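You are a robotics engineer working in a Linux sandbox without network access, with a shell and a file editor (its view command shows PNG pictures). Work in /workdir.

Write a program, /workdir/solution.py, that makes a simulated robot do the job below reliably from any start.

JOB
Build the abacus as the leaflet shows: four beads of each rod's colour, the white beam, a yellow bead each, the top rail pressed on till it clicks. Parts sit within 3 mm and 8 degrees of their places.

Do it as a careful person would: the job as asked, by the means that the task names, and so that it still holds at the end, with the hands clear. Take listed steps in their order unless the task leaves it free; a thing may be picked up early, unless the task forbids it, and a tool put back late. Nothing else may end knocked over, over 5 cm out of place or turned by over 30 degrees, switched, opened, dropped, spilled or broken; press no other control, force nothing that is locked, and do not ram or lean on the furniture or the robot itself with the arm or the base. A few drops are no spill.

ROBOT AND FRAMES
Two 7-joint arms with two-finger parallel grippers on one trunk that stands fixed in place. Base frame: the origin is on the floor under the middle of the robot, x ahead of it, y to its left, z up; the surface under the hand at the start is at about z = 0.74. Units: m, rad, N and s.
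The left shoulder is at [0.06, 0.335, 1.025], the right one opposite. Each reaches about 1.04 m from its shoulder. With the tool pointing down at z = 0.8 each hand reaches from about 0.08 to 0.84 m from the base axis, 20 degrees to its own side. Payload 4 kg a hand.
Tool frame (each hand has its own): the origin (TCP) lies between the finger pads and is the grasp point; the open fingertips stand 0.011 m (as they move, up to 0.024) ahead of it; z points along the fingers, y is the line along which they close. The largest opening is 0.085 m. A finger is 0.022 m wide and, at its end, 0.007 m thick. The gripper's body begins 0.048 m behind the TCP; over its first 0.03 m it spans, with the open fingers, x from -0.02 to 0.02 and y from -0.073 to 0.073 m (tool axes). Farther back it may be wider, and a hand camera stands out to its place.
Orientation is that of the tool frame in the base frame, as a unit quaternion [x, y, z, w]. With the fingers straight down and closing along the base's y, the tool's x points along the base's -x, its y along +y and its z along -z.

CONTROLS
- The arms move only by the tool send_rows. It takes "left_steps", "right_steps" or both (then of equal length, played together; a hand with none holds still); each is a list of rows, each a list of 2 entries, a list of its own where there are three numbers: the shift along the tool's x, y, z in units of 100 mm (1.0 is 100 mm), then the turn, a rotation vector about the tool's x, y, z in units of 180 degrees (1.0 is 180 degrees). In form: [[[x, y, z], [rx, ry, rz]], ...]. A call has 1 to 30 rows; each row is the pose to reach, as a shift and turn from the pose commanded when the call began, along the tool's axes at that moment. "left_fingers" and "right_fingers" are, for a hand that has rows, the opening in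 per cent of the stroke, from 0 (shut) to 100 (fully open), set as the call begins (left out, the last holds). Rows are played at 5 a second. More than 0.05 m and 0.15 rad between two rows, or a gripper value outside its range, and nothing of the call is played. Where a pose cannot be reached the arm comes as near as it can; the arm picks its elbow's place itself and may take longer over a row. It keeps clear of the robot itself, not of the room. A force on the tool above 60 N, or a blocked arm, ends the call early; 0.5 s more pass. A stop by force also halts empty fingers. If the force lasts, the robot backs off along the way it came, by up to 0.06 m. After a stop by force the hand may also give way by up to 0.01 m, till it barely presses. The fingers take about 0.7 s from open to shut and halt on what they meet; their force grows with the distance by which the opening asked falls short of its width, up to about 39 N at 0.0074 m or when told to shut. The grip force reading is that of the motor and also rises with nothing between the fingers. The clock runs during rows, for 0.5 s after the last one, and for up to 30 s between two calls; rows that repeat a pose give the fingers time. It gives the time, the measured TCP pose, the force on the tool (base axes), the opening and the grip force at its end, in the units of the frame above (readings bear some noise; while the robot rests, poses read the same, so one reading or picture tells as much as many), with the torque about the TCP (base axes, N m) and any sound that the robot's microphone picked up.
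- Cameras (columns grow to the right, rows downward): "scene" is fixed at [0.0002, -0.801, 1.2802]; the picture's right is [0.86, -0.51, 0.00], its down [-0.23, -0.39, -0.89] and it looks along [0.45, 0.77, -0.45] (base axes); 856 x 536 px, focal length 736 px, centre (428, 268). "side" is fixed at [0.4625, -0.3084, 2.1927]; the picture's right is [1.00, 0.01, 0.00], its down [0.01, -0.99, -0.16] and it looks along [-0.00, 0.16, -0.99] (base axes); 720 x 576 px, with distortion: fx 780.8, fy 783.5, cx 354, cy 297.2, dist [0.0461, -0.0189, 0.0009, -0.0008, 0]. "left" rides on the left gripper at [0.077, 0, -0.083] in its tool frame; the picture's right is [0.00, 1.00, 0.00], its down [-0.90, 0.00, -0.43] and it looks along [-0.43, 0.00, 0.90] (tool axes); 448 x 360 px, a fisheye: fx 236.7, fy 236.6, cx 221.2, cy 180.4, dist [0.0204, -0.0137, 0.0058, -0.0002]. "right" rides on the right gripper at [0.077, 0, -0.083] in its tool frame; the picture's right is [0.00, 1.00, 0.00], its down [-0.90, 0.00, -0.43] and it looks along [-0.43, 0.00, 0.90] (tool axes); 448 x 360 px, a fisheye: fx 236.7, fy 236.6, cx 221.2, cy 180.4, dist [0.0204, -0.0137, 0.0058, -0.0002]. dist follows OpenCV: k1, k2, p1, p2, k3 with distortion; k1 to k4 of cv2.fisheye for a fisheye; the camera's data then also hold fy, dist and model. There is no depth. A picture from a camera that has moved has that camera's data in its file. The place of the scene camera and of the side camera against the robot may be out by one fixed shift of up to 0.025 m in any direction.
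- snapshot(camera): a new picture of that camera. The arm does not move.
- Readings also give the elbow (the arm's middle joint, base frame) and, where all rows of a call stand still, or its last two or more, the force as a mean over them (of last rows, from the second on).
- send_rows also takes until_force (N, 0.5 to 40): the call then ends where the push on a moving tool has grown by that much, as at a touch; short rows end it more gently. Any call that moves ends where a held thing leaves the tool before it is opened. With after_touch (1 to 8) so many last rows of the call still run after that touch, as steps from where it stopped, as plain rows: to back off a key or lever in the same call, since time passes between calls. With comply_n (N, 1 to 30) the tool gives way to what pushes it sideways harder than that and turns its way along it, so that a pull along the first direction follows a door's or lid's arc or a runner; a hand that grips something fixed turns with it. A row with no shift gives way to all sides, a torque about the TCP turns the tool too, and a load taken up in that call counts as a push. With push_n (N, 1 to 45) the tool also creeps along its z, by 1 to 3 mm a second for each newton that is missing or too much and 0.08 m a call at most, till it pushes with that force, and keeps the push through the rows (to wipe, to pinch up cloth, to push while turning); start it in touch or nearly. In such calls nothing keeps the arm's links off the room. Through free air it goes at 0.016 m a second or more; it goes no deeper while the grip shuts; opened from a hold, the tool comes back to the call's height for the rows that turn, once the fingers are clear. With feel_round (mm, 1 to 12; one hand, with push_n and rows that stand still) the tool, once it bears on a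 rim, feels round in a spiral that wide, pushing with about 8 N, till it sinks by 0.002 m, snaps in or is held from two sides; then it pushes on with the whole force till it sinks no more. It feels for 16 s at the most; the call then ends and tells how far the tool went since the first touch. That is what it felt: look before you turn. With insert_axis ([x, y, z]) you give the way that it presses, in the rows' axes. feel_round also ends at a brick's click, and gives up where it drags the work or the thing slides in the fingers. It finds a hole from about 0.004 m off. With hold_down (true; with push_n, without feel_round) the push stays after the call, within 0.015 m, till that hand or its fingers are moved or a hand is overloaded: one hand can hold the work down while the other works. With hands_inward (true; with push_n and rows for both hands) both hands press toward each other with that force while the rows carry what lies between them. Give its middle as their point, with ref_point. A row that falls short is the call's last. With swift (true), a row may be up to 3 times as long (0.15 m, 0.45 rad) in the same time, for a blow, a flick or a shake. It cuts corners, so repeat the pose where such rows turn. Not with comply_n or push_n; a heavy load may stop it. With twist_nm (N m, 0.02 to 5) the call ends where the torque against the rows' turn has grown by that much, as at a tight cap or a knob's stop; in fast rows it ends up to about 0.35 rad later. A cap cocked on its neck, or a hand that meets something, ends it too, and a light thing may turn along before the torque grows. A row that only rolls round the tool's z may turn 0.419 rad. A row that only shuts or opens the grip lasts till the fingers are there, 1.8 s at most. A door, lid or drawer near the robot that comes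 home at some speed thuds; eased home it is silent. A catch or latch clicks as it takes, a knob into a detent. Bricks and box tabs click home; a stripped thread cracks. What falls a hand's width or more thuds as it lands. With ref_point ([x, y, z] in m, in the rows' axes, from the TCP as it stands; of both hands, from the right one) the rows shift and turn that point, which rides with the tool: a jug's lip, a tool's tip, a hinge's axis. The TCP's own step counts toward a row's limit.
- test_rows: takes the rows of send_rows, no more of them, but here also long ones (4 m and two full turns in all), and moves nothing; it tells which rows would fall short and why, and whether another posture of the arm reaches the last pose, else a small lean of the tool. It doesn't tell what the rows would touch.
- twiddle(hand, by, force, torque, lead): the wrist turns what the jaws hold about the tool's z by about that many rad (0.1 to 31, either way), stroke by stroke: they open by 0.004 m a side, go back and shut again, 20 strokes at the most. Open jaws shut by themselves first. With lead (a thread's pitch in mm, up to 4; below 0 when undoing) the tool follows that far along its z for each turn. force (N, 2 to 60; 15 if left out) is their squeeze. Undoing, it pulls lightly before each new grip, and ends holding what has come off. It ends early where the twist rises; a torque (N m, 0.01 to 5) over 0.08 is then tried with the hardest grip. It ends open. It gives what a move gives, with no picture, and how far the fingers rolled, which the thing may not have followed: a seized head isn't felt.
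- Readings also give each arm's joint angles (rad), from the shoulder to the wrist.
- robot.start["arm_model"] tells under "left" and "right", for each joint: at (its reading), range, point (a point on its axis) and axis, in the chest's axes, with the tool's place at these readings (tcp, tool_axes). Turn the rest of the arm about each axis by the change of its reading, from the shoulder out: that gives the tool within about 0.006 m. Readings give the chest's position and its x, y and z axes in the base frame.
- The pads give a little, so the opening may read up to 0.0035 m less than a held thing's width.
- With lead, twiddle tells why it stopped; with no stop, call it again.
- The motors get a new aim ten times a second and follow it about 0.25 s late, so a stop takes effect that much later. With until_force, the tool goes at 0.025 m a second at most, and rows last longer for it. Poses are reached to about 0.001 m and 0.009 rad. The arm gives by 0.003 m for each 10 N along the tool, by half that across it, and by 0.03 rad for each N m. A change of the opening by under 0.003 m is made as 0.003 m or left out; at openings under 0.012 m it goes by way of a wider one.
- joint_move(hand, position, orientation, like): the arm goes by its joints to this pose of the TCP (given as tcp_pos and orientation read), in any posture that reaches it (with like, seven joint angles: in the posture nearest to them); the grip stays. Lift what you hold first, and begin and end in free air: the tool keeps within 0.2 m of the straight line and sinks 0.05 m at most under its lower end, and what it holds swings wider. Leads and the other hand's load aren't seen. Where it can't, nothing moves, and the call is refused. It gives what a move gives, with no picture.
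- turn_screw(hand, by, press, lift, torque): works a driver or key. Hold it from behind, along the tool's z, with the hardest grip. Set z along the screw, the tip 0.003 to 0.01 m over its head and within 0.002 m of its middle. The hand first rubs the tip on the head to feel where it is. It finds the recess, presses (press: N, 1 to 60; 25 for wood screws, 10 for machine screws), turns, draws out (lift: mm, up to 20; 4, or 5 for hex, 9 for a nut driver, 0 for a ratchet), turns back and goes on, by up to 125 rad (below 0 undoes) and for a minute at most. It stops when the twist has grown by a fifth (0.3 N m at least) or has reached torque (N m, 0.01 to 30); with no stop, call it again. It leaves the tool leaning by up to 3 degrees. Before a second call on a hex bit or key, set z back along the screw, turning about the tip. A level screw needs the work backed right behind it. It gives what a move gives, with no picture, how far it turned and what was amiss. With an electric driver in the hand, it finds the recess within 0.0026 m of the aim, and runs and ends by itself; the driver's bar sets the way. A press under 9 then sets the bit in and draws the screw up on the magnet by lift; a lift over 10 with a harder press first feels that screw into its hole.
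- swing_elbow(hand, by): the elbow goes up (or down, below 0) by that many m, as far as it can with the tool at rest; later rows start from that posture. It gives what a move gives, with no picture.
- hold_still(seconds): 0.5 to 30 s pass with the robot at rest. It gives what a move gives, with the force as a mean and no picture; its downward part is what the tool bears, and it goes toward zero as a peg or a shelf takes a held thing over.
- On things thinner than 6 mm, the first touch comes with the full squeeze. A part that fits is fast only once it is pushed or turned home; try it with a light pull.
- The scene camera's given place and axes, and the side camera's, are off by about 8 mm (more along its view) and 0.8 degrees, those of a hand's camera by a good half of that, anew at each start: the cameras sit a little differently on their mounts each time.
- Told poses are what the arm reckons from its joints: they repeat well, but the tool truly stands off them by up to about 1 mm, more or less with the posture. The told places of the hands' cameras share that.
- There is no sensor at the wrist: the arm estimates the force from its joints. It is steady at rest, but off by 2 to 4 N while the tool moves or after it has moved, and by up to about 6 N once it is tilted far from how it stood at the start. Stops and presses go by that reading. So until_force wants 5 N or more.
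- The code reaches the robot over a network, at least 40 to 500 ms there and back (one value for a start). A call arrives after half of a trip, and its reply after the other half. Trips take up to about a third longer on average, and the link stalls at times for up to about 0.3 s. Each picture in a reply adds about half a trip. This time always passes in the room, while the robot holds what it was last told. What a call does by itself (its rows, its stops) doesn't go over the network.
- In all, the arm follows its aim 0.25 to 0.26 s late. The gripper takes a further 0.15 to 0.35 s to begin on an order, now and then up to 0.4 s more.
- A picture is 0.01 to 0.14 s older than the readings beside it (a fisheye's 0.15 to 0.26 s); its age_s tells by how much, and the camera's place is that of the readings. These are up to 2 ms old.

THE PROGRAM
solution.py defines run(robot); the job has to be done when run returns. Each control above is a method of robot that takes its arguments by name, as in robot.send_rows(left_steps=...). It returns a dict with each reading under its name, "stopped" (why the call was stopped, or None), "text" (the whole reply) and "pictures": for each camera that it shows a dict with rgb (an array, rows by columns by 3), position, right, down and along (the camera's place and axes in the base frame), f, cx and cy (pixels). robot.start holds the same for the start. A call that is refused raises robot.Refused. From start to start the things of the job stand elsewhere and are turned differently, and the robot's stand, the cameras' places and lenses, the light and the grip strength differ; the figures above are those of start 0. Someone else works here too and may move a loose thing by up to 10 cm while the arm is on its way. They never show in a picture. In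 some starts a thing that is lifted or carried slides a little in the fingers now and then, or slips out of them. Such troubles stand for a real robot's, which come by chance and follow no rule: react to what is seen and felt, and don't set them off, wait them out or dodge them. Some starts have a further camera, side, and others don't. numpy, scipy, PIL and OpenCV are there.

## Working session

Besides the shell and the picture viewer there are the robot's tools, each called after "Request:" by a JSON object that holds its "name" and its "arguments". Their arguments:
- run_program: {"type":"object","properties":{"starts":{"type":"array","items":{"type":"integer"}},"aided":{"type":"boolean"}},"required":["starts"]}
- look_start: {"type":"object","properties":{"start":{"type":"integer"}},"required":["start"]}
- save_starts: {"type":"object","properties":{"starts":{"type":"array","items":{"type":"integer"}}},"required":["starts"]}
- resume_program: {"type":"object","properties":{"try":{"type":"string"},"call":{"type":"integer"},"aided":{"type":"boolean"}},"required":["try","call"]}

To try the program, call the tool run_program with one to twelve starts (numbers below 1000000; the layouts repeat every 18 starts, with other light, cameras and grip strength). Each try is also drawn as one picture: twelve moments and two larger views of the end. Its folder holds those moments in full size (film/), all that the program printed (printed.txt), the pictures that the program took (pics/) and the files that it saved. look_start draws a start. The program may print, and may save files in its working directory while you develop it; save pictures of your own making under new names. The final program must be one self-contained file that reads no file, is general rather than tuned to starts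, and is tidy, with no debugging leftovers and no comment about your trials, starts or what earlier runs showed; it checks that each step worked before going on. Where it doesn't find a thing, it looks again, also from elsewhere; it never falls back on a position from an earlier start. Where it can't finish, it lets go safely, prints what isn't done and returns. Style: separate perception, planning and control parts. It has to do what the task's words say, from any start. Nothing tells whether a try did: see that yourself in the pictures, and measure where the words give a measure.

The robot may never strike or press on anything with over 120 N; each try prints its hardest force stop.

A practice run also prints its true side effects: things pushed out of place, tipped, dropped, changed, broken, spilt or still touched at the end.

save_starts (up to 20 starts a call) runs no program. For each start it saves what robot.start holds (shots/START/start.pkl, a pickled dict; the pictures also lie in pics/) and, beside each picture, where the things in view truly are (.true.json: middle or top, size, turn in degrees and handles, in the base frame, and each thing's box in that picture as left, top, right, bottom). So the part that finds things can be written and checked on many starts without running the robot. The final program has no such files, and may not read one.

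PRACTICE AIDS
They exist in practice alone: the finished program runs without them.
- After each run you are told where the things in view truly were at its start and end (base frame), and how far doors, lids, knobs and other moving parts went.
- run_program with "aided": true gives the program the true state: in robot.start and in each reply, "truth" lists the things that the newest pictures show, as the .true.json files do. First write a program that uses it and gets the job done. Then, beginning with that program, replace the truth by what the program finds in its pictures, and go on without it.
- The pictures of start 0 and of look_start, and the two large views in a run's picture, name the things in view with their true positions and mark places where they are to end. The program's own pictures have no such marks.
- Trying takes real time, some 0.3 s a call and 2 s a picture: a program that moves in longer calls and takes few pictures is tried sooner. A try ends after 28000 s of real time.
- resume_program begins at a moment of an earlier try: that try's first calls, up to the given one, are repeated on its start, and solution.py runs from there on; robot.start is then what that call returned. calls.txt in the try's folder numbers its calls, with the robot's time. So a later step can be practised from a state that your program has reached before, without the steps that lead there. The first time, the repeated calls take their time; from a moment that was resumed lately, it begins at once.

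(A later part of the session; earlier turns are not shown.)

```bash
cd /workdir && cat src/30_fit.py src/50_scene.py
```

```text
# ============================================================================
# Perception
# ============================================================================

FISHEYE_CIRCLE = 1.04
GAMMA = 2.2
OUTLINE_STEP = 2.0
MOUNT_SPREAD = np.array([4 * MM, 4 * MM, 7 * MM] + [0.6 * DEG] * 3)
TOLD_SPREAD = np.array([0.5 * MM] * 3 + [0.1 * DEG] * 3)


class Mount:
    """How a camera truly sits against its told place, in its own axes."""

    def __init__(self):
        self.pose = np.eye(4)


class View:
    """One picture of a hand's fisheye camera, with the tool's pose and the fingers' opening at that time."""

    def __init__(self, picture, mount, tool, opening):
        self.rgb = np.asarray(picture["rgb"], np.float32)
        self.light = (self.rgb / 255) ** GAMMA
        self.height, self.width = self.rgb.shape[:2]
        axes = np.array([picture["right"], picture["down"], picture["along"]], float).T
        self.told = frame(picture["position"], Rotation.from_matrix(axes).as_matrix())
        self.mount, self.error = mount, np.eye(4)
        self.hand = Body("hand", finger_solids(round(opening, 4)) + [PALM], tool)
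        self.focal = np.array([picture["f"], picture["fy"]], float)
        self.centre = np.array([picture["cx"], picture["cy"]], float)
        self.dist = np.array(picture["dist"], float)
        self.paints = classify(self.rgb)

    @property
    def pose(self):
        return self.told @ self.mount.pose @ self.error

    @property
    def eye(self):
        return self.pose[:3, 3]

    def lens(self, points):
        """Pixels of points given in the camera's axes."""
        x, y, z = points[..., 0], points[..., 1], points[..., 2]
        k = self.dist
        r = np.maximum(np.hypot(x, y), 1e-9)
        t = np.minimum(np.arctan2(r, z), 1.5)
        scale = t * (1 + t ** 2 * (k[0] + t ** 2 * (k[1] + t ** 2 * (k[2] + t ** 2 * k[3])))) / r
        return np.stack([x * scale, y * scale], -1) * self.focal + self.centre

    def project(self, points):
        return self.lens(apply(inverse(self.pose), points))

    def sees(self, points, margin=4):
        """Which points are in the picture and not behind the camera's own hand."""
        pixels = self.project(points)
        seen = np.all((pixels > margin) & (pixels < np.array([self.width, self.height]) - 1 - margin), axis=1)
        seen &= np.linalg.norm((pixels - self.centre) / (self.focal - margin), axis=1) < FISHEYE_CIRCLE
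        seen[seen] = ~self.hand.hides(self.eye, points[seen], 2 * MM)
        return seen


def classify(rgb):
    """Maps that rise by about 1 from a paint's surroundings to the paint itself."""
    smooth = cv2.GaussianBlur(rgb, (0, 0), 0.7)
    hue, sat, value = cv2.split(cv2.cvtColor(smooth / 255, cv2.COLOR_RGB2HSV))
    hue = np.where(hue > 300, hue - 360, hue)
    table = ramp(hue, 38, 48) * ramp(hue, 185, 175) * ramp(sat, 0.36, 0.3) * ramp(sat, 0.03, 0.06)
    greenness = np.log(smooth + 5) @ np.float32([-0.5, 1, -0.5])
    bare = (table > 0.5) & (value > 0.25)
    usual_value, usual_greenness = (np.median(value[bare]), np.median(greenness[bare])) if bare.sum() > 2000 else (0.5, 0.1)
    value = value / usual_value
    lit = ramp(value, 0.15, 0.3)
    paints = {
        "red": ramp(hue, -25, -15) * ramp(hue, 13, 9) * ramp(sat, 0.35, 0.5) * ramp(value, 0.25, 0.4),
        "yellow": ramp(hue, 34, 39) * ramp(hue, 62, 55) * ramp(sat, 0.5, 0.66) * lit,
        "green": ramp(hue, 80, 100) * ramp(hue, 170, 155) * ramp(sat, 0.27, 0.38) * lit,
        "blue": ramp(hue, 208, 215) * ramp(hue, 255, 245) * ramp(sat, 0.34, 0.47) * lit,
        "brown": (ramp(hue, -15, 0) * ramp(hue, 40, 30) * ramp(sat, 0.12, 0.22) * ramp(sat, 0.8, 0.7)
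                  * ramp(value - (28 - hue).clip(0, 10) * 0.06, 0.95, 0.75) * ramp(value, 0.1, 0.2)),
        "board": (ramp(hue, 23, 27) * ramp(hue, 47, 42) * ramp(sat, 0.25, 0.32) * ramp(sat, 0.68, 0.62)
                  * ramp(value, 0.6, 0.8)),
        "table": table * ramp(value, 0.35, 0.5),
        "paper": ramp(value * (1 - sat), 0.8, 1.3) * ramp(usual_greenness - greenness, 0.02, 0.045),
        "white": np.log(smooth[..., 2] + 10) / 0.3,
        "hole": -np.log(smooth.max(2) + 10) / 0.4,
    }
    paints["wood"] = 0.7 * paints["brown"] - np.log(smooth[..., 1] + 10) / 0.7
    return {name: share.astype(np.float32) for name, share in paints.items()}


def sample(image, pixels):
    """The image's values at any array of pixels."""
    flat = np.ascontiguousarray(pixels, np.float32).reshape(-1, 2)
    rows = -(-len(flat) // 1024)
    grid = np.zeros((max(rows, 1) * 1024, 2), np.float32)
    grid[:len(flat)] = flat
    values = cv2.remap(image, grid.reshape(-1, 1024, 2), None, cv2.INTER_LINEAR, borderMode=cv2.BORDER_REPLICATE)
    return values.reshape((-1,) + image.shape[2:])[:len(flat)].reshape(pixels.shape[:-1] + image.shape[2:])


class Trace:
    """Where the outline of a body is found in one view, within reach pixels of where it should be."""

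    def __init__(self, view, body, others, reach):
        self.view, self.body = view, body
        self._lay_out(others)
        if len(self.points):
            self._search(reach)

    def _lay_out(self, others):
        """Spreads points along the outline, but not where it is hidden or has the same paint behind it."""
        view, body = self.view, self.body
        eye = apply(inverse(body.pose), view.eye)
        rows = []
        for index, solid in enumerate(body.solids):
            if solid.paint:
                points, ways, lengths = solid.outline(eye, OUTLINE_STEP / view.focal[0])
                outward = np.cross(ways, points - eye)
                outward *= np.sign(np.sum(outward * (points - solid.middle), axis=1))[:, None]
                rows.append(np.c_[points, unit(outward), ways, lengths, np.full(len(points), index)])
        rows = np.concatenate(rows)
        rows = rows[view.sees(apply(body.pose, rows[:, :3]))]
        paints = np.array([solid.paint or "" for solid in body.solids])
        for other in [body] + [other for other in others if other is not body]:
            into = inverse(other.pose) @ body.pose
            for index, solid in enumerate(other.solids + other.cargo):
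                if len(rows) and not solid.mark:
                    owner = rows[:, 10].astype(int)
                    grow, sunk = (-0.1 * MM, 2.5 * MM) if other is body else (MM, 0.0)
                    entry = solid.entry(apply(into, eye), apply(into, rows[:, :3]), grow)
                    lost = entry < 1 - sunk / np.linalg.norm(rows[:, :3] - eye, axis=1)
                    lost |= np.isfinite(entry) & (paints[owner] == solid.paint)
                    rows = rows[~lost | ((owner == index) & (other is body))]
        self.points, self.lengths, self.solid = rows[:, :3], rows[:, 9], rows[:, 10].astype(int)
        self.pixels, outer, ahead = (view.project(apply(body.pose, self.points + 0.1 * MM * step))
                                     for step in (0, rows[:, 3:6], rows[:, 6:9]))
        self.normals = unit(ahead - self.pixels)[:, ::-1] * [1, -1]
        self.normals *= np.sign(np.sum(self.normals * (outer - self.pixels), axis=1))[:, None]
        self.offsets, self.strengths = np.zeros(len(rows)), np.zeros(len(rows))

    def _search(self, reach):
        """Looks across the outline, in half pixels, for a change where the paint ends, sharper than a highlight's."""
        margin = 6
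        steps = np.arange(-round(2 * reach) - margin, round(2 * reach) + margin + 1) * 0.5
        lines = self.pixels[:, None] + self.normals[:, None] * steps[:, None]
        beside = (self.normals[:, ::-1] * [1, -1])[:, None]
        colour = sum(sample(self.view.light, lines + k * beside) for k in (-1, 0, 1)) / 3
        colour *= 255 / GAMMA * (colour.mean(axis=(1, 2), keepdims=True) + 0.005) ** (1 / GAMMA - 1)
        share = np.zeros(lines.shape[:2], np.float32)
        for index in np.unique(self.solid):
            mine = self.solid == index
            paint = self.body.solids[index].paint
            share[mine] = -0.09 * steps if paint == "edge" else sample(self.view.paints[paint], lines[mine])

        def at(values, step):
            return values[:, margin + step:values.shape[1] - margin + step]

        change = np.linalg.norm(at(colour, 1) - at(colour, -1), axis=2)
        sharp = ramp(change / (np.linalg.norm(at(colour, 5) - at(colour, -5), axis=2) + 1e-6), 0.23, 0.31)
        leaving = (np.maximum(at(share, -3), at(share, -6)) - at(share, 3)).clip(0, 1)
        steps = steps[margin:-margin]
        peak = np.zeros(change.shape, bool)
        peak[:, 1:-1] = (change[:, 1:-1] >= change[:, :-2]) & (change[:, 1:-1] > change[:, 2:])
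        strength = peak * ramp(change, 3, 14) * sharp * leaving
        best = (strength * np.sqrt(change) * np.exp(-0.5 * (steps / reach) ** 2)).argmax(1).clip(1, len(steps) - 2)
        row = np.arange(len(best))
        before, top, after = change[row, best - 1], change[row, best], change[row, best + 1]
        between = 0.25 * (before - after) / np.minimum(before - 2 * top + after, -1e-6)
        self.offsets = steps[best] + between.clip(-0.25, 0.25)
        self.strengths = strength[row, best]

    def equations(self):
        """The pixel residuals, and their slopes for the body's and for the camera's six freedoms."""
        camera = self.view.pose
        world = apply(self.body.pose, self.points)
        local = apply(inverse(camera), world)
        pixels = self.view.lens(local)
        slope = np.stack([np.sum((self.view.lens(local + step) - pixels) * self.normals, axis=1)
                          for step in np.eye(3) * 1e-6], 1) / 1e-6
        outer = slope @ camera[:3, :3].T
        residual = np.sum((pixels - self.pixels) * self.normals, axis=1) - self.offsets
        return (residual, np.c_[outer, np.cross(world - self.body.place, outer)],
                -np.c_[slope, np.cross(local, slope)])

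    def match(self):
        """The length of outline in pixels that should show, and the length that does."""
        found = (self.strengths > 0.15) & (np.abs(self.offsets) < 1.0)
        return OUTLINE_STEP * np.array([self.lengths.sum(), self.lengths[found].sum()])


def fit(bodies, views, others=(), reaches=(6, 4, 2.5, 1.5, 1.5), calibrate=False):
    """Moves the bodies till their outlines lie on the pictures' edges.

    With calibrate, the cameras' mounts and the small error of each told place are fitted too.
    """
    mounts = list({id(view.mount): view.mount for view in views}.values()) if calibrate else []
    unknowns = list(bodies) + mounts + (list(views) if calibrate else [])
    slot = {id(thing): np.arange(6 * i, 6 * i + 6) for i, thing in enumerate(unknowns)}
    screens = list(bodies) + list(others)
    for reach in reaches:
        traces = [Trace(view, body, screens, reach) for view in views for body in bodies]
        traces = [trace for trace in traces if trace.strengths.sum() > 2]
        for _ in range(3):
            normal, pull = np.zeros((6 * len(unknowns),) * 2), np.zeros(6 * len(unknowns))

            def add(index, slopes, residual, weight):
                normal[np.ix_(index, index)] += slopes.T @ (slopes * weight[:, None])
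                pull[index] -= slopes.T @ (residual * weight)

            def hold(thing, shift, spin, spread, axes=np.eye(3)):
                slopes = np.kron(np.eye(2), axes.T)
                add(slot[id(thing)], slopes, slopes @ np.r_[shift, rotvec(spin)], 1 / spread ** 2)

            for trace in traces:
                residual, of_body, of_camera = trace.equations()
                weight = trace.strengths * trace.lengths / (1 + (residual / (0.3 * reach)) ** 2)
                if calibrate:
                    index = np.r_[slot[id(trace.body)], slot[id(trace.view.mount)], slot[id(trace.view)]]
                    add(index, np.c_[of_body, of_camera, of_camera], residual, weight)
                else:
                    add(slot[id(trace.body)], of_body, residual, weight)
            for body in bodies:
                hold(body, body.place - body.prior[:3, 3], body.pose[:3, :3] @ body.prior[:3, :3].T,
                     body.spread, body.axes)
            for mount in mounts:
                hold(mount, mount.pose[:3, 3], mount.pose[:3, :3], MOUNT_SPREAD)
            for view in views if calibrate else ():
                hold(view, view.error[:3, 3], view.error[:3, :3], TOLD_SPREAD)
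            step = np.linalg.solve(normal, pull)
            for body in bodies:
                shift, spin = step[slot[id(body)]].reshape(2, 3)
                body.pose = frame(body.place + shift, turn(spin) @ body.pose[:3, :3])
            for mount in mounts:
                shift, spin = step[slot[id(mount)]].reshape(2, 3)
                mount.pose = mount.pose @ frame(shift, turn(spin))
            for view in views if calibrate else ():
                shift, spin = step[slot[id(view)]].reshape(2, 3)
                view.error = view.error @ frame(shift, turn(spin))


def match(body, views, others=()):
    """How many pixels of a body's outline should show in the views, and the share of them that does."""
    due, found = sum((Trace(view, body, others, 2.0).match() for view in views), np.zeros(2))
    return due, found / max(due, 1.0)


def on_table(pose):
    return upright((*pose[:2, 3], TABLE_Z), yaw_of(pose))


def upside_up(body):
    """Gives a part that is the same both ways up the pose in which its z points upward; a bead gets no spin."""
    if is_bead(body.name):
        body.pose = frame(body.place, turn_between(UP, body.pose[:3, 2] * np.sign(body.pose[2, 2])))
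    elif body.name == "beam" and body.pose[2, 2] < 0:
        body.pose = body.pose @ SIDES[2]
    return body


def lying_pose(body, boards):
    """The pose in which the table and the boards bear a part that lies at this place and yaw, with this side up."""
    side = side_facing(body.name, body.pose)
    width, height = section(body.name, side)
    level = upright(body.place * [1, 1, 0], yaw_of(body.pose))
    length, width = (0.013, 0.013) if is_bead(body.name) else (BAR_LENGTH, width)
    foot = np.array(list(itertools.product(np.linspace(-length, length, 41), np.linspace(-width, width, 14), [0]))) / 2
    floor = np.full(len(foot), TABLE_Z)
    for board in boards:
        on_board = np.abs(apply(inverse(board.pose) @ level, foot)[:, :2]) < board.solids[0].high[:2]
        floor[on_board.all(axis=1)] = TABLE_Z + BOARD_THICKNESS
    z, along, across = linprog([1, 0, 0], -np.c_[np.ones(len(foot)), foot[:, :2]], -floor, bounds=(None, None)).x
    normal = unit([-along, -across, 1])
    return level @ frame(UP * (z + height / 2 / normal[2]), turn_between(UP, normal)) @ inverse(SIDES[side])


class Scene:
    """What is known of the table, kept up to date from the hands' pictures."""

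    NEAREST_WALL = 0.55

    def __init__(self):
        self.table = Body("table", TABLE, frame(UP * TABLE_Z))
        self.wall = Body("wall", WALL, frame(Y * self.NEAREST_WALL))
        self.base = self.leaflet = self.dots = None
        self.boards, self.loose, self.built = [], [], []

    @property
    def standing(self):
        return [body for body in (self.base, self.leaflet) if body]

    @property
    def floors(self):
        foot = [Body("foot", LEAFLET_FOOT, on_table(self.leaflet.pose))] if self.leaflet else []
        return [self.table] + self.boards + foot

    def obstacles(self, but=None):
        return [body for body in self.standing + [self.wall] + self.loose if body is not but]

    def parts(self, name):
        return [body for body in self.loose if body.name == name]

    def seated(self, step):
        return part(step.name, self.base.pose @ step.seat)

    def place_base(self, views):
        """Searches the views for the base; tells whether it was found."""
        first = self.base is None
        found = find_base(views, [] if first else self.base.cargo, self.standing[1:], calibrate=first)
        if found is None or self.dots not in (None, found[1]):
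            return False
        if first:
            self.dots = found[1]
            self.base = Body("base", base_solids(self.dots), found[0].pose)
        self.base.pose = found[0].pose
        return True

    def place_room(self, views):
        self.leaflet = find_leaflet(views) or self.leaflet
        edge = find_table_edge(views)
        if edge:
            self.wall.pose = frame(Y * max(edge, self.NEAREST_WALL))

    def calibrate(self, views):
        """Fits the cameras' mounts to the base and the beads, which all views must show in the same places."""
        beads = [bead.expect(6 * MM, 6 * MM, 10 * DEG, 0.01) for bead in find_beads(views, self.standing, [])]
        self.base.expect(6 * MM, 0.2 * MM, 0.1 * DEG, 2 * DEG, on_table(self.base.pose))
        fit([self.base] + beads, views, self.standing[1:], (7, 5, 3, 2, 1.5, 1.5), calibrate=True)

    def take_stock(self, views):
        """Finds the boards and all loose parts anew."""
        self.boards = find_boards(views, self.standing) or self.boards
        self.loose = []
        self._discover(views, TABLE_AREA)

    def search(self, views, place, radius):
        """Finds the loose parts round a place anew."""
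        self.loose = [body for body in self.loose if flat_distance(body.place, place) > radius]
        self._discover(views, around(place, radius + 0.1))

    def _discover(self, views, area, held=()):
        """Adds the parts that show in an area; with several views also the beads that lie on the base or the beam."""
        for name in ("beam", "rail"):
            if name not in self.built + [body.name for body in self.loose + list(held)]:
                bar = find_bar(name, views, self.standing, area)
                self.loose += [self._rested(bar, views)] if bar else []
        floors = [(area, TABLE_Z)]
        if len(views) > 1 and self.built:
            tops = [PLATE_TOP] + [POST_TOP + KINDS["beam"].height] * ("beam" in self.built)
            floors += [(around(self.base.place, 0.13), TABLE_Z + top) for top in tops]
        for area, floor in floors:
            beads = find_beads(views, self.standing, self.loose, area, floor)
            self.loose += [self._rested(bead, views) for bead in beads]

    def _rested(self, body, views):
        """Fits a part as it would lie on the table and the boards, if that suits the pictures."""
        free = upside_up(body).pose
        if is_bead(body.name) and tilt_of(free) > 8 * DEG:
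            return body
        nearest = showing(body, views, self.standing, 3)
        least = match(body, nearest, self.standing)[1] - 0.2
        for _ in range(2):
            body.expect(3 * MM, 0.02 * MM, 0.01 * DEG, 2 * DEG, lying_pose(body, self.boards))
            share = fit_and_rate(body, nearest, self.standing, (3, 2, 1.5))
        if share < least or abs(body.place[2] - free[2, 3]) > 5 * MM:
            body.pose = free
        return holes_down(upside_up(body), views, self.standing)

    def check_base(self, view, others=()):
        """Refits the base to one view: True if it shows in its place, False if it does not, None if out of sight."""
        base, before = self.base, self.base.pose
        others = [*others, *self.standing[1:]]
        due = match(base, [view], others)[0]
        if due < 120:
            return None
        base.expect(2 * MM, 0.3 * MM, 0.1 * DEG, 0.5 * DEG, on_table(before))
        if fit_and_rate(base, [view], others, (3, 2, 1.5)) > 0.5:
            return True
        base.pose = before
        return False if due > 300 else None

    def still_there(self, body, view):
        """Whether a close view shows a loose part where it was; refits it in its own plane."""
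        before = body.pose
        axes = (before @ SIDES[side_facing(body.name, before, -view.hand.pose[:3, 2])])[:3, :3]
        body.expect_along(axes, np.array([2, 2, 0.05]) * MM, np.array([0.05, 0.05, 1]) * DEG)
        share = fit_and_rate(body, [view], self.obstacles(body), (7, 4, 2.5, 1.5))
        return share > 0.4 and offset(before, body.pose)[0] < 4 * MM

    def review(self, views, place, radius, held=()):
        """Brings the parts round a place up to date: refits them, drops those that are gone and adds new ones."""
        for board in self.boards:
            if flat_distance(board.place, place) < 0.2 + radius:
                fit([board.expect(MM, 0.1 * MM, 0.01 * DEG, 0.3 * DEG)], views, self.obstacles(), (3, 2, 1.5))
        for body in list(self.loose):
            extent = 0 if is_bead(body.name) else BAR_LENGTH / 2
            others = self.obstacles(body) + list(held)
            if flat_distance(body.place, place) < radius + extent and showing(body, views[-1:], others):
                tilt = 8 * DEG if is_bead(body.name) else 2 * DEG
                fit([body.expect(5 * MM, 2 * MM, tilt, 3 * DEG)], views, others, (6, 4, 2.5, 1.5))
                if match(body, views[-1:], others)[1] > 0.5:
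                    self._rested(body, views)
                else:
                    self.loose.remove(body)
        self._discover(views[-1:], around(place, radius + 0.1), held)

    def shows_seated(self, step, view):
        """Whether the view shows the step's part in its seat."""
        body = self.seated(step)
        if is_bead(step.name):
            return bead_shows(body, view, [self.base] + self.loose) > 0.4
        share = fit_and_rate(body.expect(MM, MM, 0.5 * DEG, 0.5 * DEG), [view], [self.base], (2.5, 1.5))
        distance, angle = offset(body.pose, body.prior)
        return share > 0.5 and distance < 3 * MM and angle < 4 * DEG

    def build_in(self, step):
        self.base.cargo += [solid.moved(step.seat) for solid in KINDS[step.name].solids if not solid.mark]
        self.built.append(step.name)
```

```bash
cd /workdir && cat src/40_search.py
```

```text
class Floorplan:
    """The views laid onto one level of the room, cell by cell."""

    def __init__(self, views, z, area, cell, hiders=()):
        (x0, x1), (y0, y1) = area
        self.z, self.cell = z, cell
        self.xs, self.ys = np.arange(x0, x1, cell), np.arange(y0, y1, cell)
        self.shape = len(self.xs), len(self.ys)
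        points = np.stack([*np.meshgrid(self.xs, self.ys, indexing="ij"), np.full(self.shape, z)], -1).reshape(-1, 3)
        self.layers = []
        for view in views:
            steep = -unit(points - view.eye)[:, 2]
            seen = steep > 0.4
            seen[seen] = view.sees(points[seen])
            for body in hiders:
                seen[seen] = ~body.hides(view.eye, points[seen], 2 * MM)
            self.layers.append((view, view.project(points), (seen * steep ** 4).reshape(self.shape)))
        self.weight = sum(weight for _, _, weight in self.layers)
        self.seen = (self.weight > 0).astype(np.float32)

    def paint(self, name):
        total = sum(sample(view.paints[name], pixels).reshape(self.shape) * weight
                    for view, pixels, weight in self.layers)
        return (total / np.maximum(self.weight, 1e-9)).astype(np.float32)

    def peaks(self, name, pattern, size, yaws, count, apart):
        """The best (contrast, place, yaw) of a pattern that gives the masks of a thing and of its surroundings."""
        paint = self.paint(name)
        steps = np.arange(-int(size / self.cell), int(size / self.cell) + 1) * self.cell
        dx, dy = np.meshgrid(steps, steps, indexing="ij")
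        scores = []
        for yaw in yaws:
            means, shown = [], True
            for mask in pattern(dx * np.cos(yaw) + dy * np.sin(yaw), dy * np.cos(yaw) - dx * np.sin(yaw)):
                kernel = (mask / mask.sum()).astype(np.float32)
                total, share = (cv2.filter2D(image, -1, kernel, borderType=cv2.BORDER_CONSTANT)
                                for image in (paint, self.seen))
                means.append(total / np.maximum(share, 0.01))
                shown = shown & (share > 0.5)
            scores.append(np.where(shown, means[0] - means[1], 0))
        best, which = np.max(scores, 0), np.argmax(scores, 0)
        found = []
        while len(found) < count and best.max() > 0.2:
            i, j = np.unravel_index(best.argmax(), self.shape)
            found.append((best[i, j], np.array([self.xs[i], self.ys[j], self.z]), yaws[which[i, j]]))
            best[np.hypot(*np.meshgrid(self.xs - self.xs[i], self.ys - self.ys[j], indexing="ij")) < apart] = 0
        return found


HALF_TURN = np.arange(-90, 90, 4) * DEG


def rectangle(length, width, rim):
    def pattern(x, y):
        out = np.maximum(np.abs(x) - length / 2, np.abs(y) - width / 2)
        return out < -2 * MM, (out > 4 * MM) & (out < 4 * MM + rim)
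    return pattern


def disc(x, y):
    r = np.hypot(x, y)
    return (r > 6 * MM) & (r < 16 * MM), (r > 25 * MM) & (r < 33 * MM)


def leaflet_foot(x, y):
    return ((x > 0) & (x < 0.014) & (np.abs(y) < 0.21),
            (x > -0.02) & (x < 0.014) & (np.abs(y) < 0.24) & ((x < -0.004) | (np.abs(y) > 0.215)))


def around(place, radius):
    return (place[0] - radius, place[0] + radius), (place[1] - radius, place[1] + radius)


def showing(body, views, others=(), count=5):
    """The views that show most of a body."""
    probes = apply(body.pose, np.concatenate([solid.corners[::max(1, len(solid.corners) // 12)]
                                              for solid in body.bulk]))
    rated = []
    for view in views:
        seen = view.sees(probes)
        for other in others:
            if other is not body and seen.any():
                seen[seen] = ~other.hides(view.eye, probes[seen])
        if seen.mean() > 0.25:
            rated.append((seen.mean() / np.linalg.norm(view.eye - body.place), view))
    return [view for _, view in sorted(rated, key=lambda pair: -pair[0])[:count]]


def fit_and_rate(body, views, others, reaches):
    """Fits a body and gives the share of its outline that the views bear out."""
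    fit([body], views, others, reaches)
    due, share = match(body, views, others)
    return share if due > 30 else 0.0


def best_fitted(guesses, views, others, least, reaches=(10, 7, 4, 2.5, 1.5), possible=bool):
    """The guess that the pictures bear out best once it is fitted, if any is possible and does well enough."""
    rated = [(fit_and_rate(body, showing(body, views, others), others, reaches), body) for body in guesses]
    rated = [(share, body) for share, body in rated if share >= least and possible(body)]
    return max(rated, key=lambda pair: pair[0], default=(0, None))[1]


def read_dots(base, views, others):
    """The colours of the three dots by the rods, and how clearly the faintest of them shows."""
    colours, clearness = [], []
    for x in RODS:
        point = apply(base.pose, np.array([[x * MM, DOT_SIDE * MM, PLATE_TOP + MM]]))
        shares = [[sample(view.paints[colour], view.project(point))[0] for colour in ROD_COLOURS] for view in views
                  if view.sees(point)[0] and not any(body.hides(view.eye, point)[0] for body in [base, *others])]
        shares = np.mean(shares, axis=0) if shares else np.zeros(3)
        colours.append(ROD_COLOURS[shares.argmax()])
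        clearness.append(shares.max())
    return tuple(colours), min(clearness) if len(set(colours)) == 3 else 0.0


def find_base(views, cargo, others, calibrate):
    """The base and the colours of its rods; None if it does not show. With calibrate, the mounts are fitted too."""
    def forget_calibration():
        for view in views if calibrate else ():
            view.mount.pose = view.error = np.eye(4)

    plan = Floorplan(views, TABLE_Z + PLATE_TOP, TABLE_AREA, 4 * MM, others)
    for _, place, yaw in plan.peaks("brown", rectangle(0.21, 0.08, 0.02), 0.14, HALF_TURN, 8, 0.04):
        for half_turn in (0, np.pi):
            base = Body("base", base_solids(), upright(place - UP * PLATE_TOP, yaw + half_turn), cargo)
            nearest = showing(base, views, others, 8)
            fit([base.expect(0.02, MM, 0.2 * DEG, 0.2)], nearest, others, (14, 12, 9, 6, 4, 2.5, 2), calibrate)
            dots, clearness = read_dots(base, views, others)
            if match(base, nearest, others)[1] > 0.55 and clearness > 0.3:
                return base, dots
            forget_calibration()
    return None


def find_leaflet(views):
    plan = Floorplan(views, TABLE_Z + 5 * MM, ((0.6, 1.1), TABLE_AREA[1]), 4 * MM)
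    lean = frame(axes=turn(Y * LEAFLET_LEAN))
    guesses = [Body("leaflet", LEAFLET, upright(place, yaw) @ lean).expect(0.02, 2 * MM, 0.5 * DEG, 0.1)
               for _, place, yaw in plan.peaks("paper", leaflet_foot, 0.25, np.arange(-30, 31, 2) * DEG, 8, 0.04)]
    return best_fitted(guesses, views, (), 0.4)


def find_boards(views, others):
    plan = Floorplan(views, TABLE_Z + BOARD_THICKNESS, TABLE_AREA, 6 * MM, others)
    boards = []
    for contrast, place, yaw in plan.peaks("board", rectangle(0.3, 0.25, 0.02), 0.23, HALF_TURN, 2, 0.25):
        if contrast > 0.35:
            board = Body("board", BOARD, upright(place - UP * BOARD_THICKNESS, yaw))
            fit([board.expect(0.01, 0.1 * MM, 0.01 * DEG, 0.1)], showing(board, views), others, (10, 7, 4, 2.5, 1.5))
            boards.append(board)
    return boards


def find_table_edge(views):
    """The y of the table's left edge, or None."""
    plan = Floorplan(views, TABLE_Z, ((0.3, 0.7), (0.4, 0.9)), 5 * MM)
    table = ndimage.uniform_filter(plan.paint("table"), 3) > 0.5
    ends = [plan.ys[np.flatnonzero(row)[-1]] for row in table if row.any()]
    return float(np.median(ends)) if len(ends) > 10 else None


def painted_points(paint, views, others, area):
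    """Points in the room over an area that show a paint from all sides, where no known thing accounts for it."""
    (x0, x1), (y0, y1) = area
    points = np.mgrid[x0:x1:0.008, y0:y1:0.008, TABLE_Z + 0.01:TABLE_Z + 0.2:0.008].reshape(3, -1).T
    ayes, noes = np.zeros((2, len(points)))
    for view in views:
        seen = view.sees(points)
        for other in others:
            seen[seen] = ~other.hides(view.eye, view.eye + 5 * (points[seen] - view.eye), 2 * MM)
        painted = sample(cv2.dilate(view.paints[paint], None), view.project(points)) > 0.5
        ayes, noes = ayes + (seen & painted), noes + (seen & ~painted)
        points, ayes, noes = (values[noes < 2 + ayes / 3] for values in (points, ayes, noes))
    return points[ayes >= 2 + 3 * noes]


def bar_lines(points, count=2):
    """Poses with their x along the bar-long lines that have most of the points on them."""
    poses = []
    points = points[::len(points) // 3000 + 1]
    while len(poses) < 2 * count and len(points) > 20:
        def on_line(middle, way):
            along = (points - middle) @ way
            return (np.abs(along) < BAR_LENGTH / 2) & (np.sum((points - middle) ** 2, 1) - along ** 2 < 0.014 ** 2)

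        pairs = np.random.default_rng(0).choice(points, (1500, 2))
        mine = max((on_line((a + b) / 2, unit(b - a)) for a, b in pairs), key=np.sum)
        for _ in range(3):
            middle = points[mine].mean(0)
            way = np.linalg.svd(points[mine] - middle, full_matrices=False)[2][0]
            mine = on_line(middle, way)
        across, along = unit(np.cross(UP, way)), (points[mine] - middle) @ way
        poses += [frame(middle + way * shift, np.c_[way, across, np.cross(way, across)])
                  for shift in (along.min() + BAR_LENGTH / 2, along.max() - BAR_LENGTH / 2)]
        points = points[~mine]
    return poses


def find_bar(name, views, others, area):
    """The beam or the rail, or None. Several views find it also where it leans on something or lies on its side."""
    kind, paint = KINDS[name], "paper" if name == "beam" else "brown"
    plan = Floorplan(views, TABLE_Z + 4 * MM + kind.height, area, 3 * MM, others)
    peaks = plan.peaks(paint, rectangle(BAR_LENGTH, kind.width, 0.012), 0.125, HALF_TURN, 4, 0.06)
    guesses = [part(name, upright(place - UP * kind.height / 2, yaw)).expect(0.015, 5 * MM, 1.5 * DEG, 0.1)
               for _, place, yaw in peaks]
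    if len(views) > 1:
        guesses += [part(name, pose @ frame(axes=turn(X * roll * DEG))).expect(0.015, 0.015, 15 * DEG, 0.1)
                    for pose in bar_lines(painted_points(paint, views, others, area)) for roll in (0, 45, -45, 90)]

    def has_room(bar):
        return lowest(bar.bulk, bar.pose) > TABLE_Z - 8 * MM and clearance(bar.bulk, [bar.pose], others)[0] > -4 * MM

    return best_fitted(guesses, views, others, 0.55, possible=has_room)


def holes_show(rail, face, views, others):
    """How clearly holes show in a rail's top (1) or underside (-1); middling where that face is out of sight."""
    spots = [apply(rail.pose, np.array([(x + beside, 0, face * 9) for x in RODS + DOWELS]) * MM)
             for beside in (0, -9, 9)]
    contrasts = [0.2, 0.2]
    for view in views:
        seen = view.sees(spots[0]) & (face * unit(view.eye - spots[0]) @ rail.pose[:3, 2] > 0.3)
        for other in others:
            seen &= ~other.hides(view.eye, spots[0], 2 * MM)
        hole, before, after = (sample(view.paints["hole"], view.project(points)) for points in spots)
        contrasts += list((hole - np.maximum(before, after)).clip(0, 0.8)[seen])
    return np.mean(contrasts)


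def holes_down(body, views, others):
    """Turns the rail's pose over if the views show its holes in what was taken for its top."""
    if body.name == "rail" and holes_show(body, 1, views, others) > holes_show(body, -1, views, others) + 0.05:
        body.pose = body.pose @ SIDES[2]
    return body


def settle_bead(bead, views, others):
    """Fits a bead as lying flat, and as leaning each way where that does not suit the pictures."""
    share = fit_and_rate(bead.expect(8 * MM, 5 * MM, 15 * DEG, 0.01), views, others, (7, 4, 2.5, 1.5))
    trials, place = [(share, bead.pose)], bead.place
    if share < 0.75 or tilt_of(bead.pose) > 6 * DEG:
        leans = [(30, way) for way in range(0, 360, 60)] + [(85, way) for way in range(0, 180, 45)]
        for lean, way in leans:
            if lean < 45 or max(share for share, _ in trials) < 0.6:
                axes = turn(turn(UP * way * DEG) @ X * lean * DEG)
                bead.expect(8 * MM, 5 * MM, 15 * DEG, 15 * DEG, frame(place, axes))
                trials.append((fit_and_rate(bead, views, others, (5, 3, 2, 1.5)), bead.pose))
    share, bead.pose = max(trials, key=lambda pair: pair[0])
    return share


def find_beads(views, others, known, area=TABLE_AREA, floor=TABLE_Z):
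    """The loose beads that the views show on or near a floor, besides the known ones."""
    plan = Floorplan(views, floor + 0.014, area, 3 * MM, others)
    found = []

    def is_new(place, apart):
        return all(bead.name != colour or np.linalg.norm(bead.place - place) > apart for bead in known + found)

    for colour in BEAD_COLOURS:
        for contrast, place, _ in plan.peaks(colour, disc, 0.035, [0.0], 7, 0.028):
            if contrast > 0.3 and is_new(place, 0.018):
                bead = part(colour, frame(place))
                if (settle_bead(bead, showing(bead, views, others, 4), others) > 0.45
                        and floor + 4 * MM < bead.place[2] < floor + 0.06 and is_new(bead.place, 0.015)):
                    found.append(bead)
    return found


def find_in_hand(held, views, others):
    """Fits a part to views, the first from the hand that holds it; gives the share of its outline that shows.

    The pads leave it free to slide along their faces and to pivot between them.
    """
    start, axes = held.pose, views[0].hand.pose[:3, :3]
    pivot, roll = (20 * DEG, 3 * DEG) if is_bead(held.name) else (5 * DEG, 0.1 * DEG)
    trials = []
    for slide, sink, swing in ((0, 0, 0), (1, 0, 0), (-1, 0, 0), (0, 1, 0), (0, 0, 1), (0, 0, -1),
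                               (2, 0, 0), (-2, 0, 0), (0, 0, 2), (0, 0, -2)):
        guess = frame(start[:3, 3] + axes @ [slide, 0, sink] * 6 * MM, turn(axes[:, 1] * swing * pivot) @ start[:3, :3])
        held.expect_along(axes, np.array([4, 1, 3]) * MM, (roll, 0.4 * pivot, roll), guess)
        share = fit_and_rate(held, views, others, (8, 5, 3, 2, 1.5, 1.5))
        distance, angle = offset(start, held.pose)
        trials.append((share - 2 * distance - 0.03 * angle / pivot, share, held.pose))
        if share > 0.95:
            break
    _, share, held.pose = max(trials, key=lambda trial: trial[0])
    holes_down(held, views, others)
    return share


def bead_shows(bead, view, others):
    """The share of a bead's top that has its colour in the view, where nothing else could lend it that colour."""
    rings = [(r * np.cos(a), r * np.sin(a), 4) for r in range(7, 17) for a in np.arange(0, 2 * np.pi, 2 / r)]
    points = apply(bead.pose, np.array(rings) * MM)
    points = points[view.sees(points)]
    for other in others:
        eye, local = apply(inverse(other.pose), view.eye), apply(inverse(other.pose), points)
        clear = np.ones(len(points), bool)
        for solid in other.solids + other.cargo:
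            alike = solid.paint == bead.name
            clear &= solid.entry(eye, local, 2.5 * MM if alike else MM) > (1e9 if alike else 1)
        points = points[clear]
    return float(np.mean(sample(view.paints[bead.name], view.project(points)) > 0.5)) if len(points) > 25 else 0.0
```

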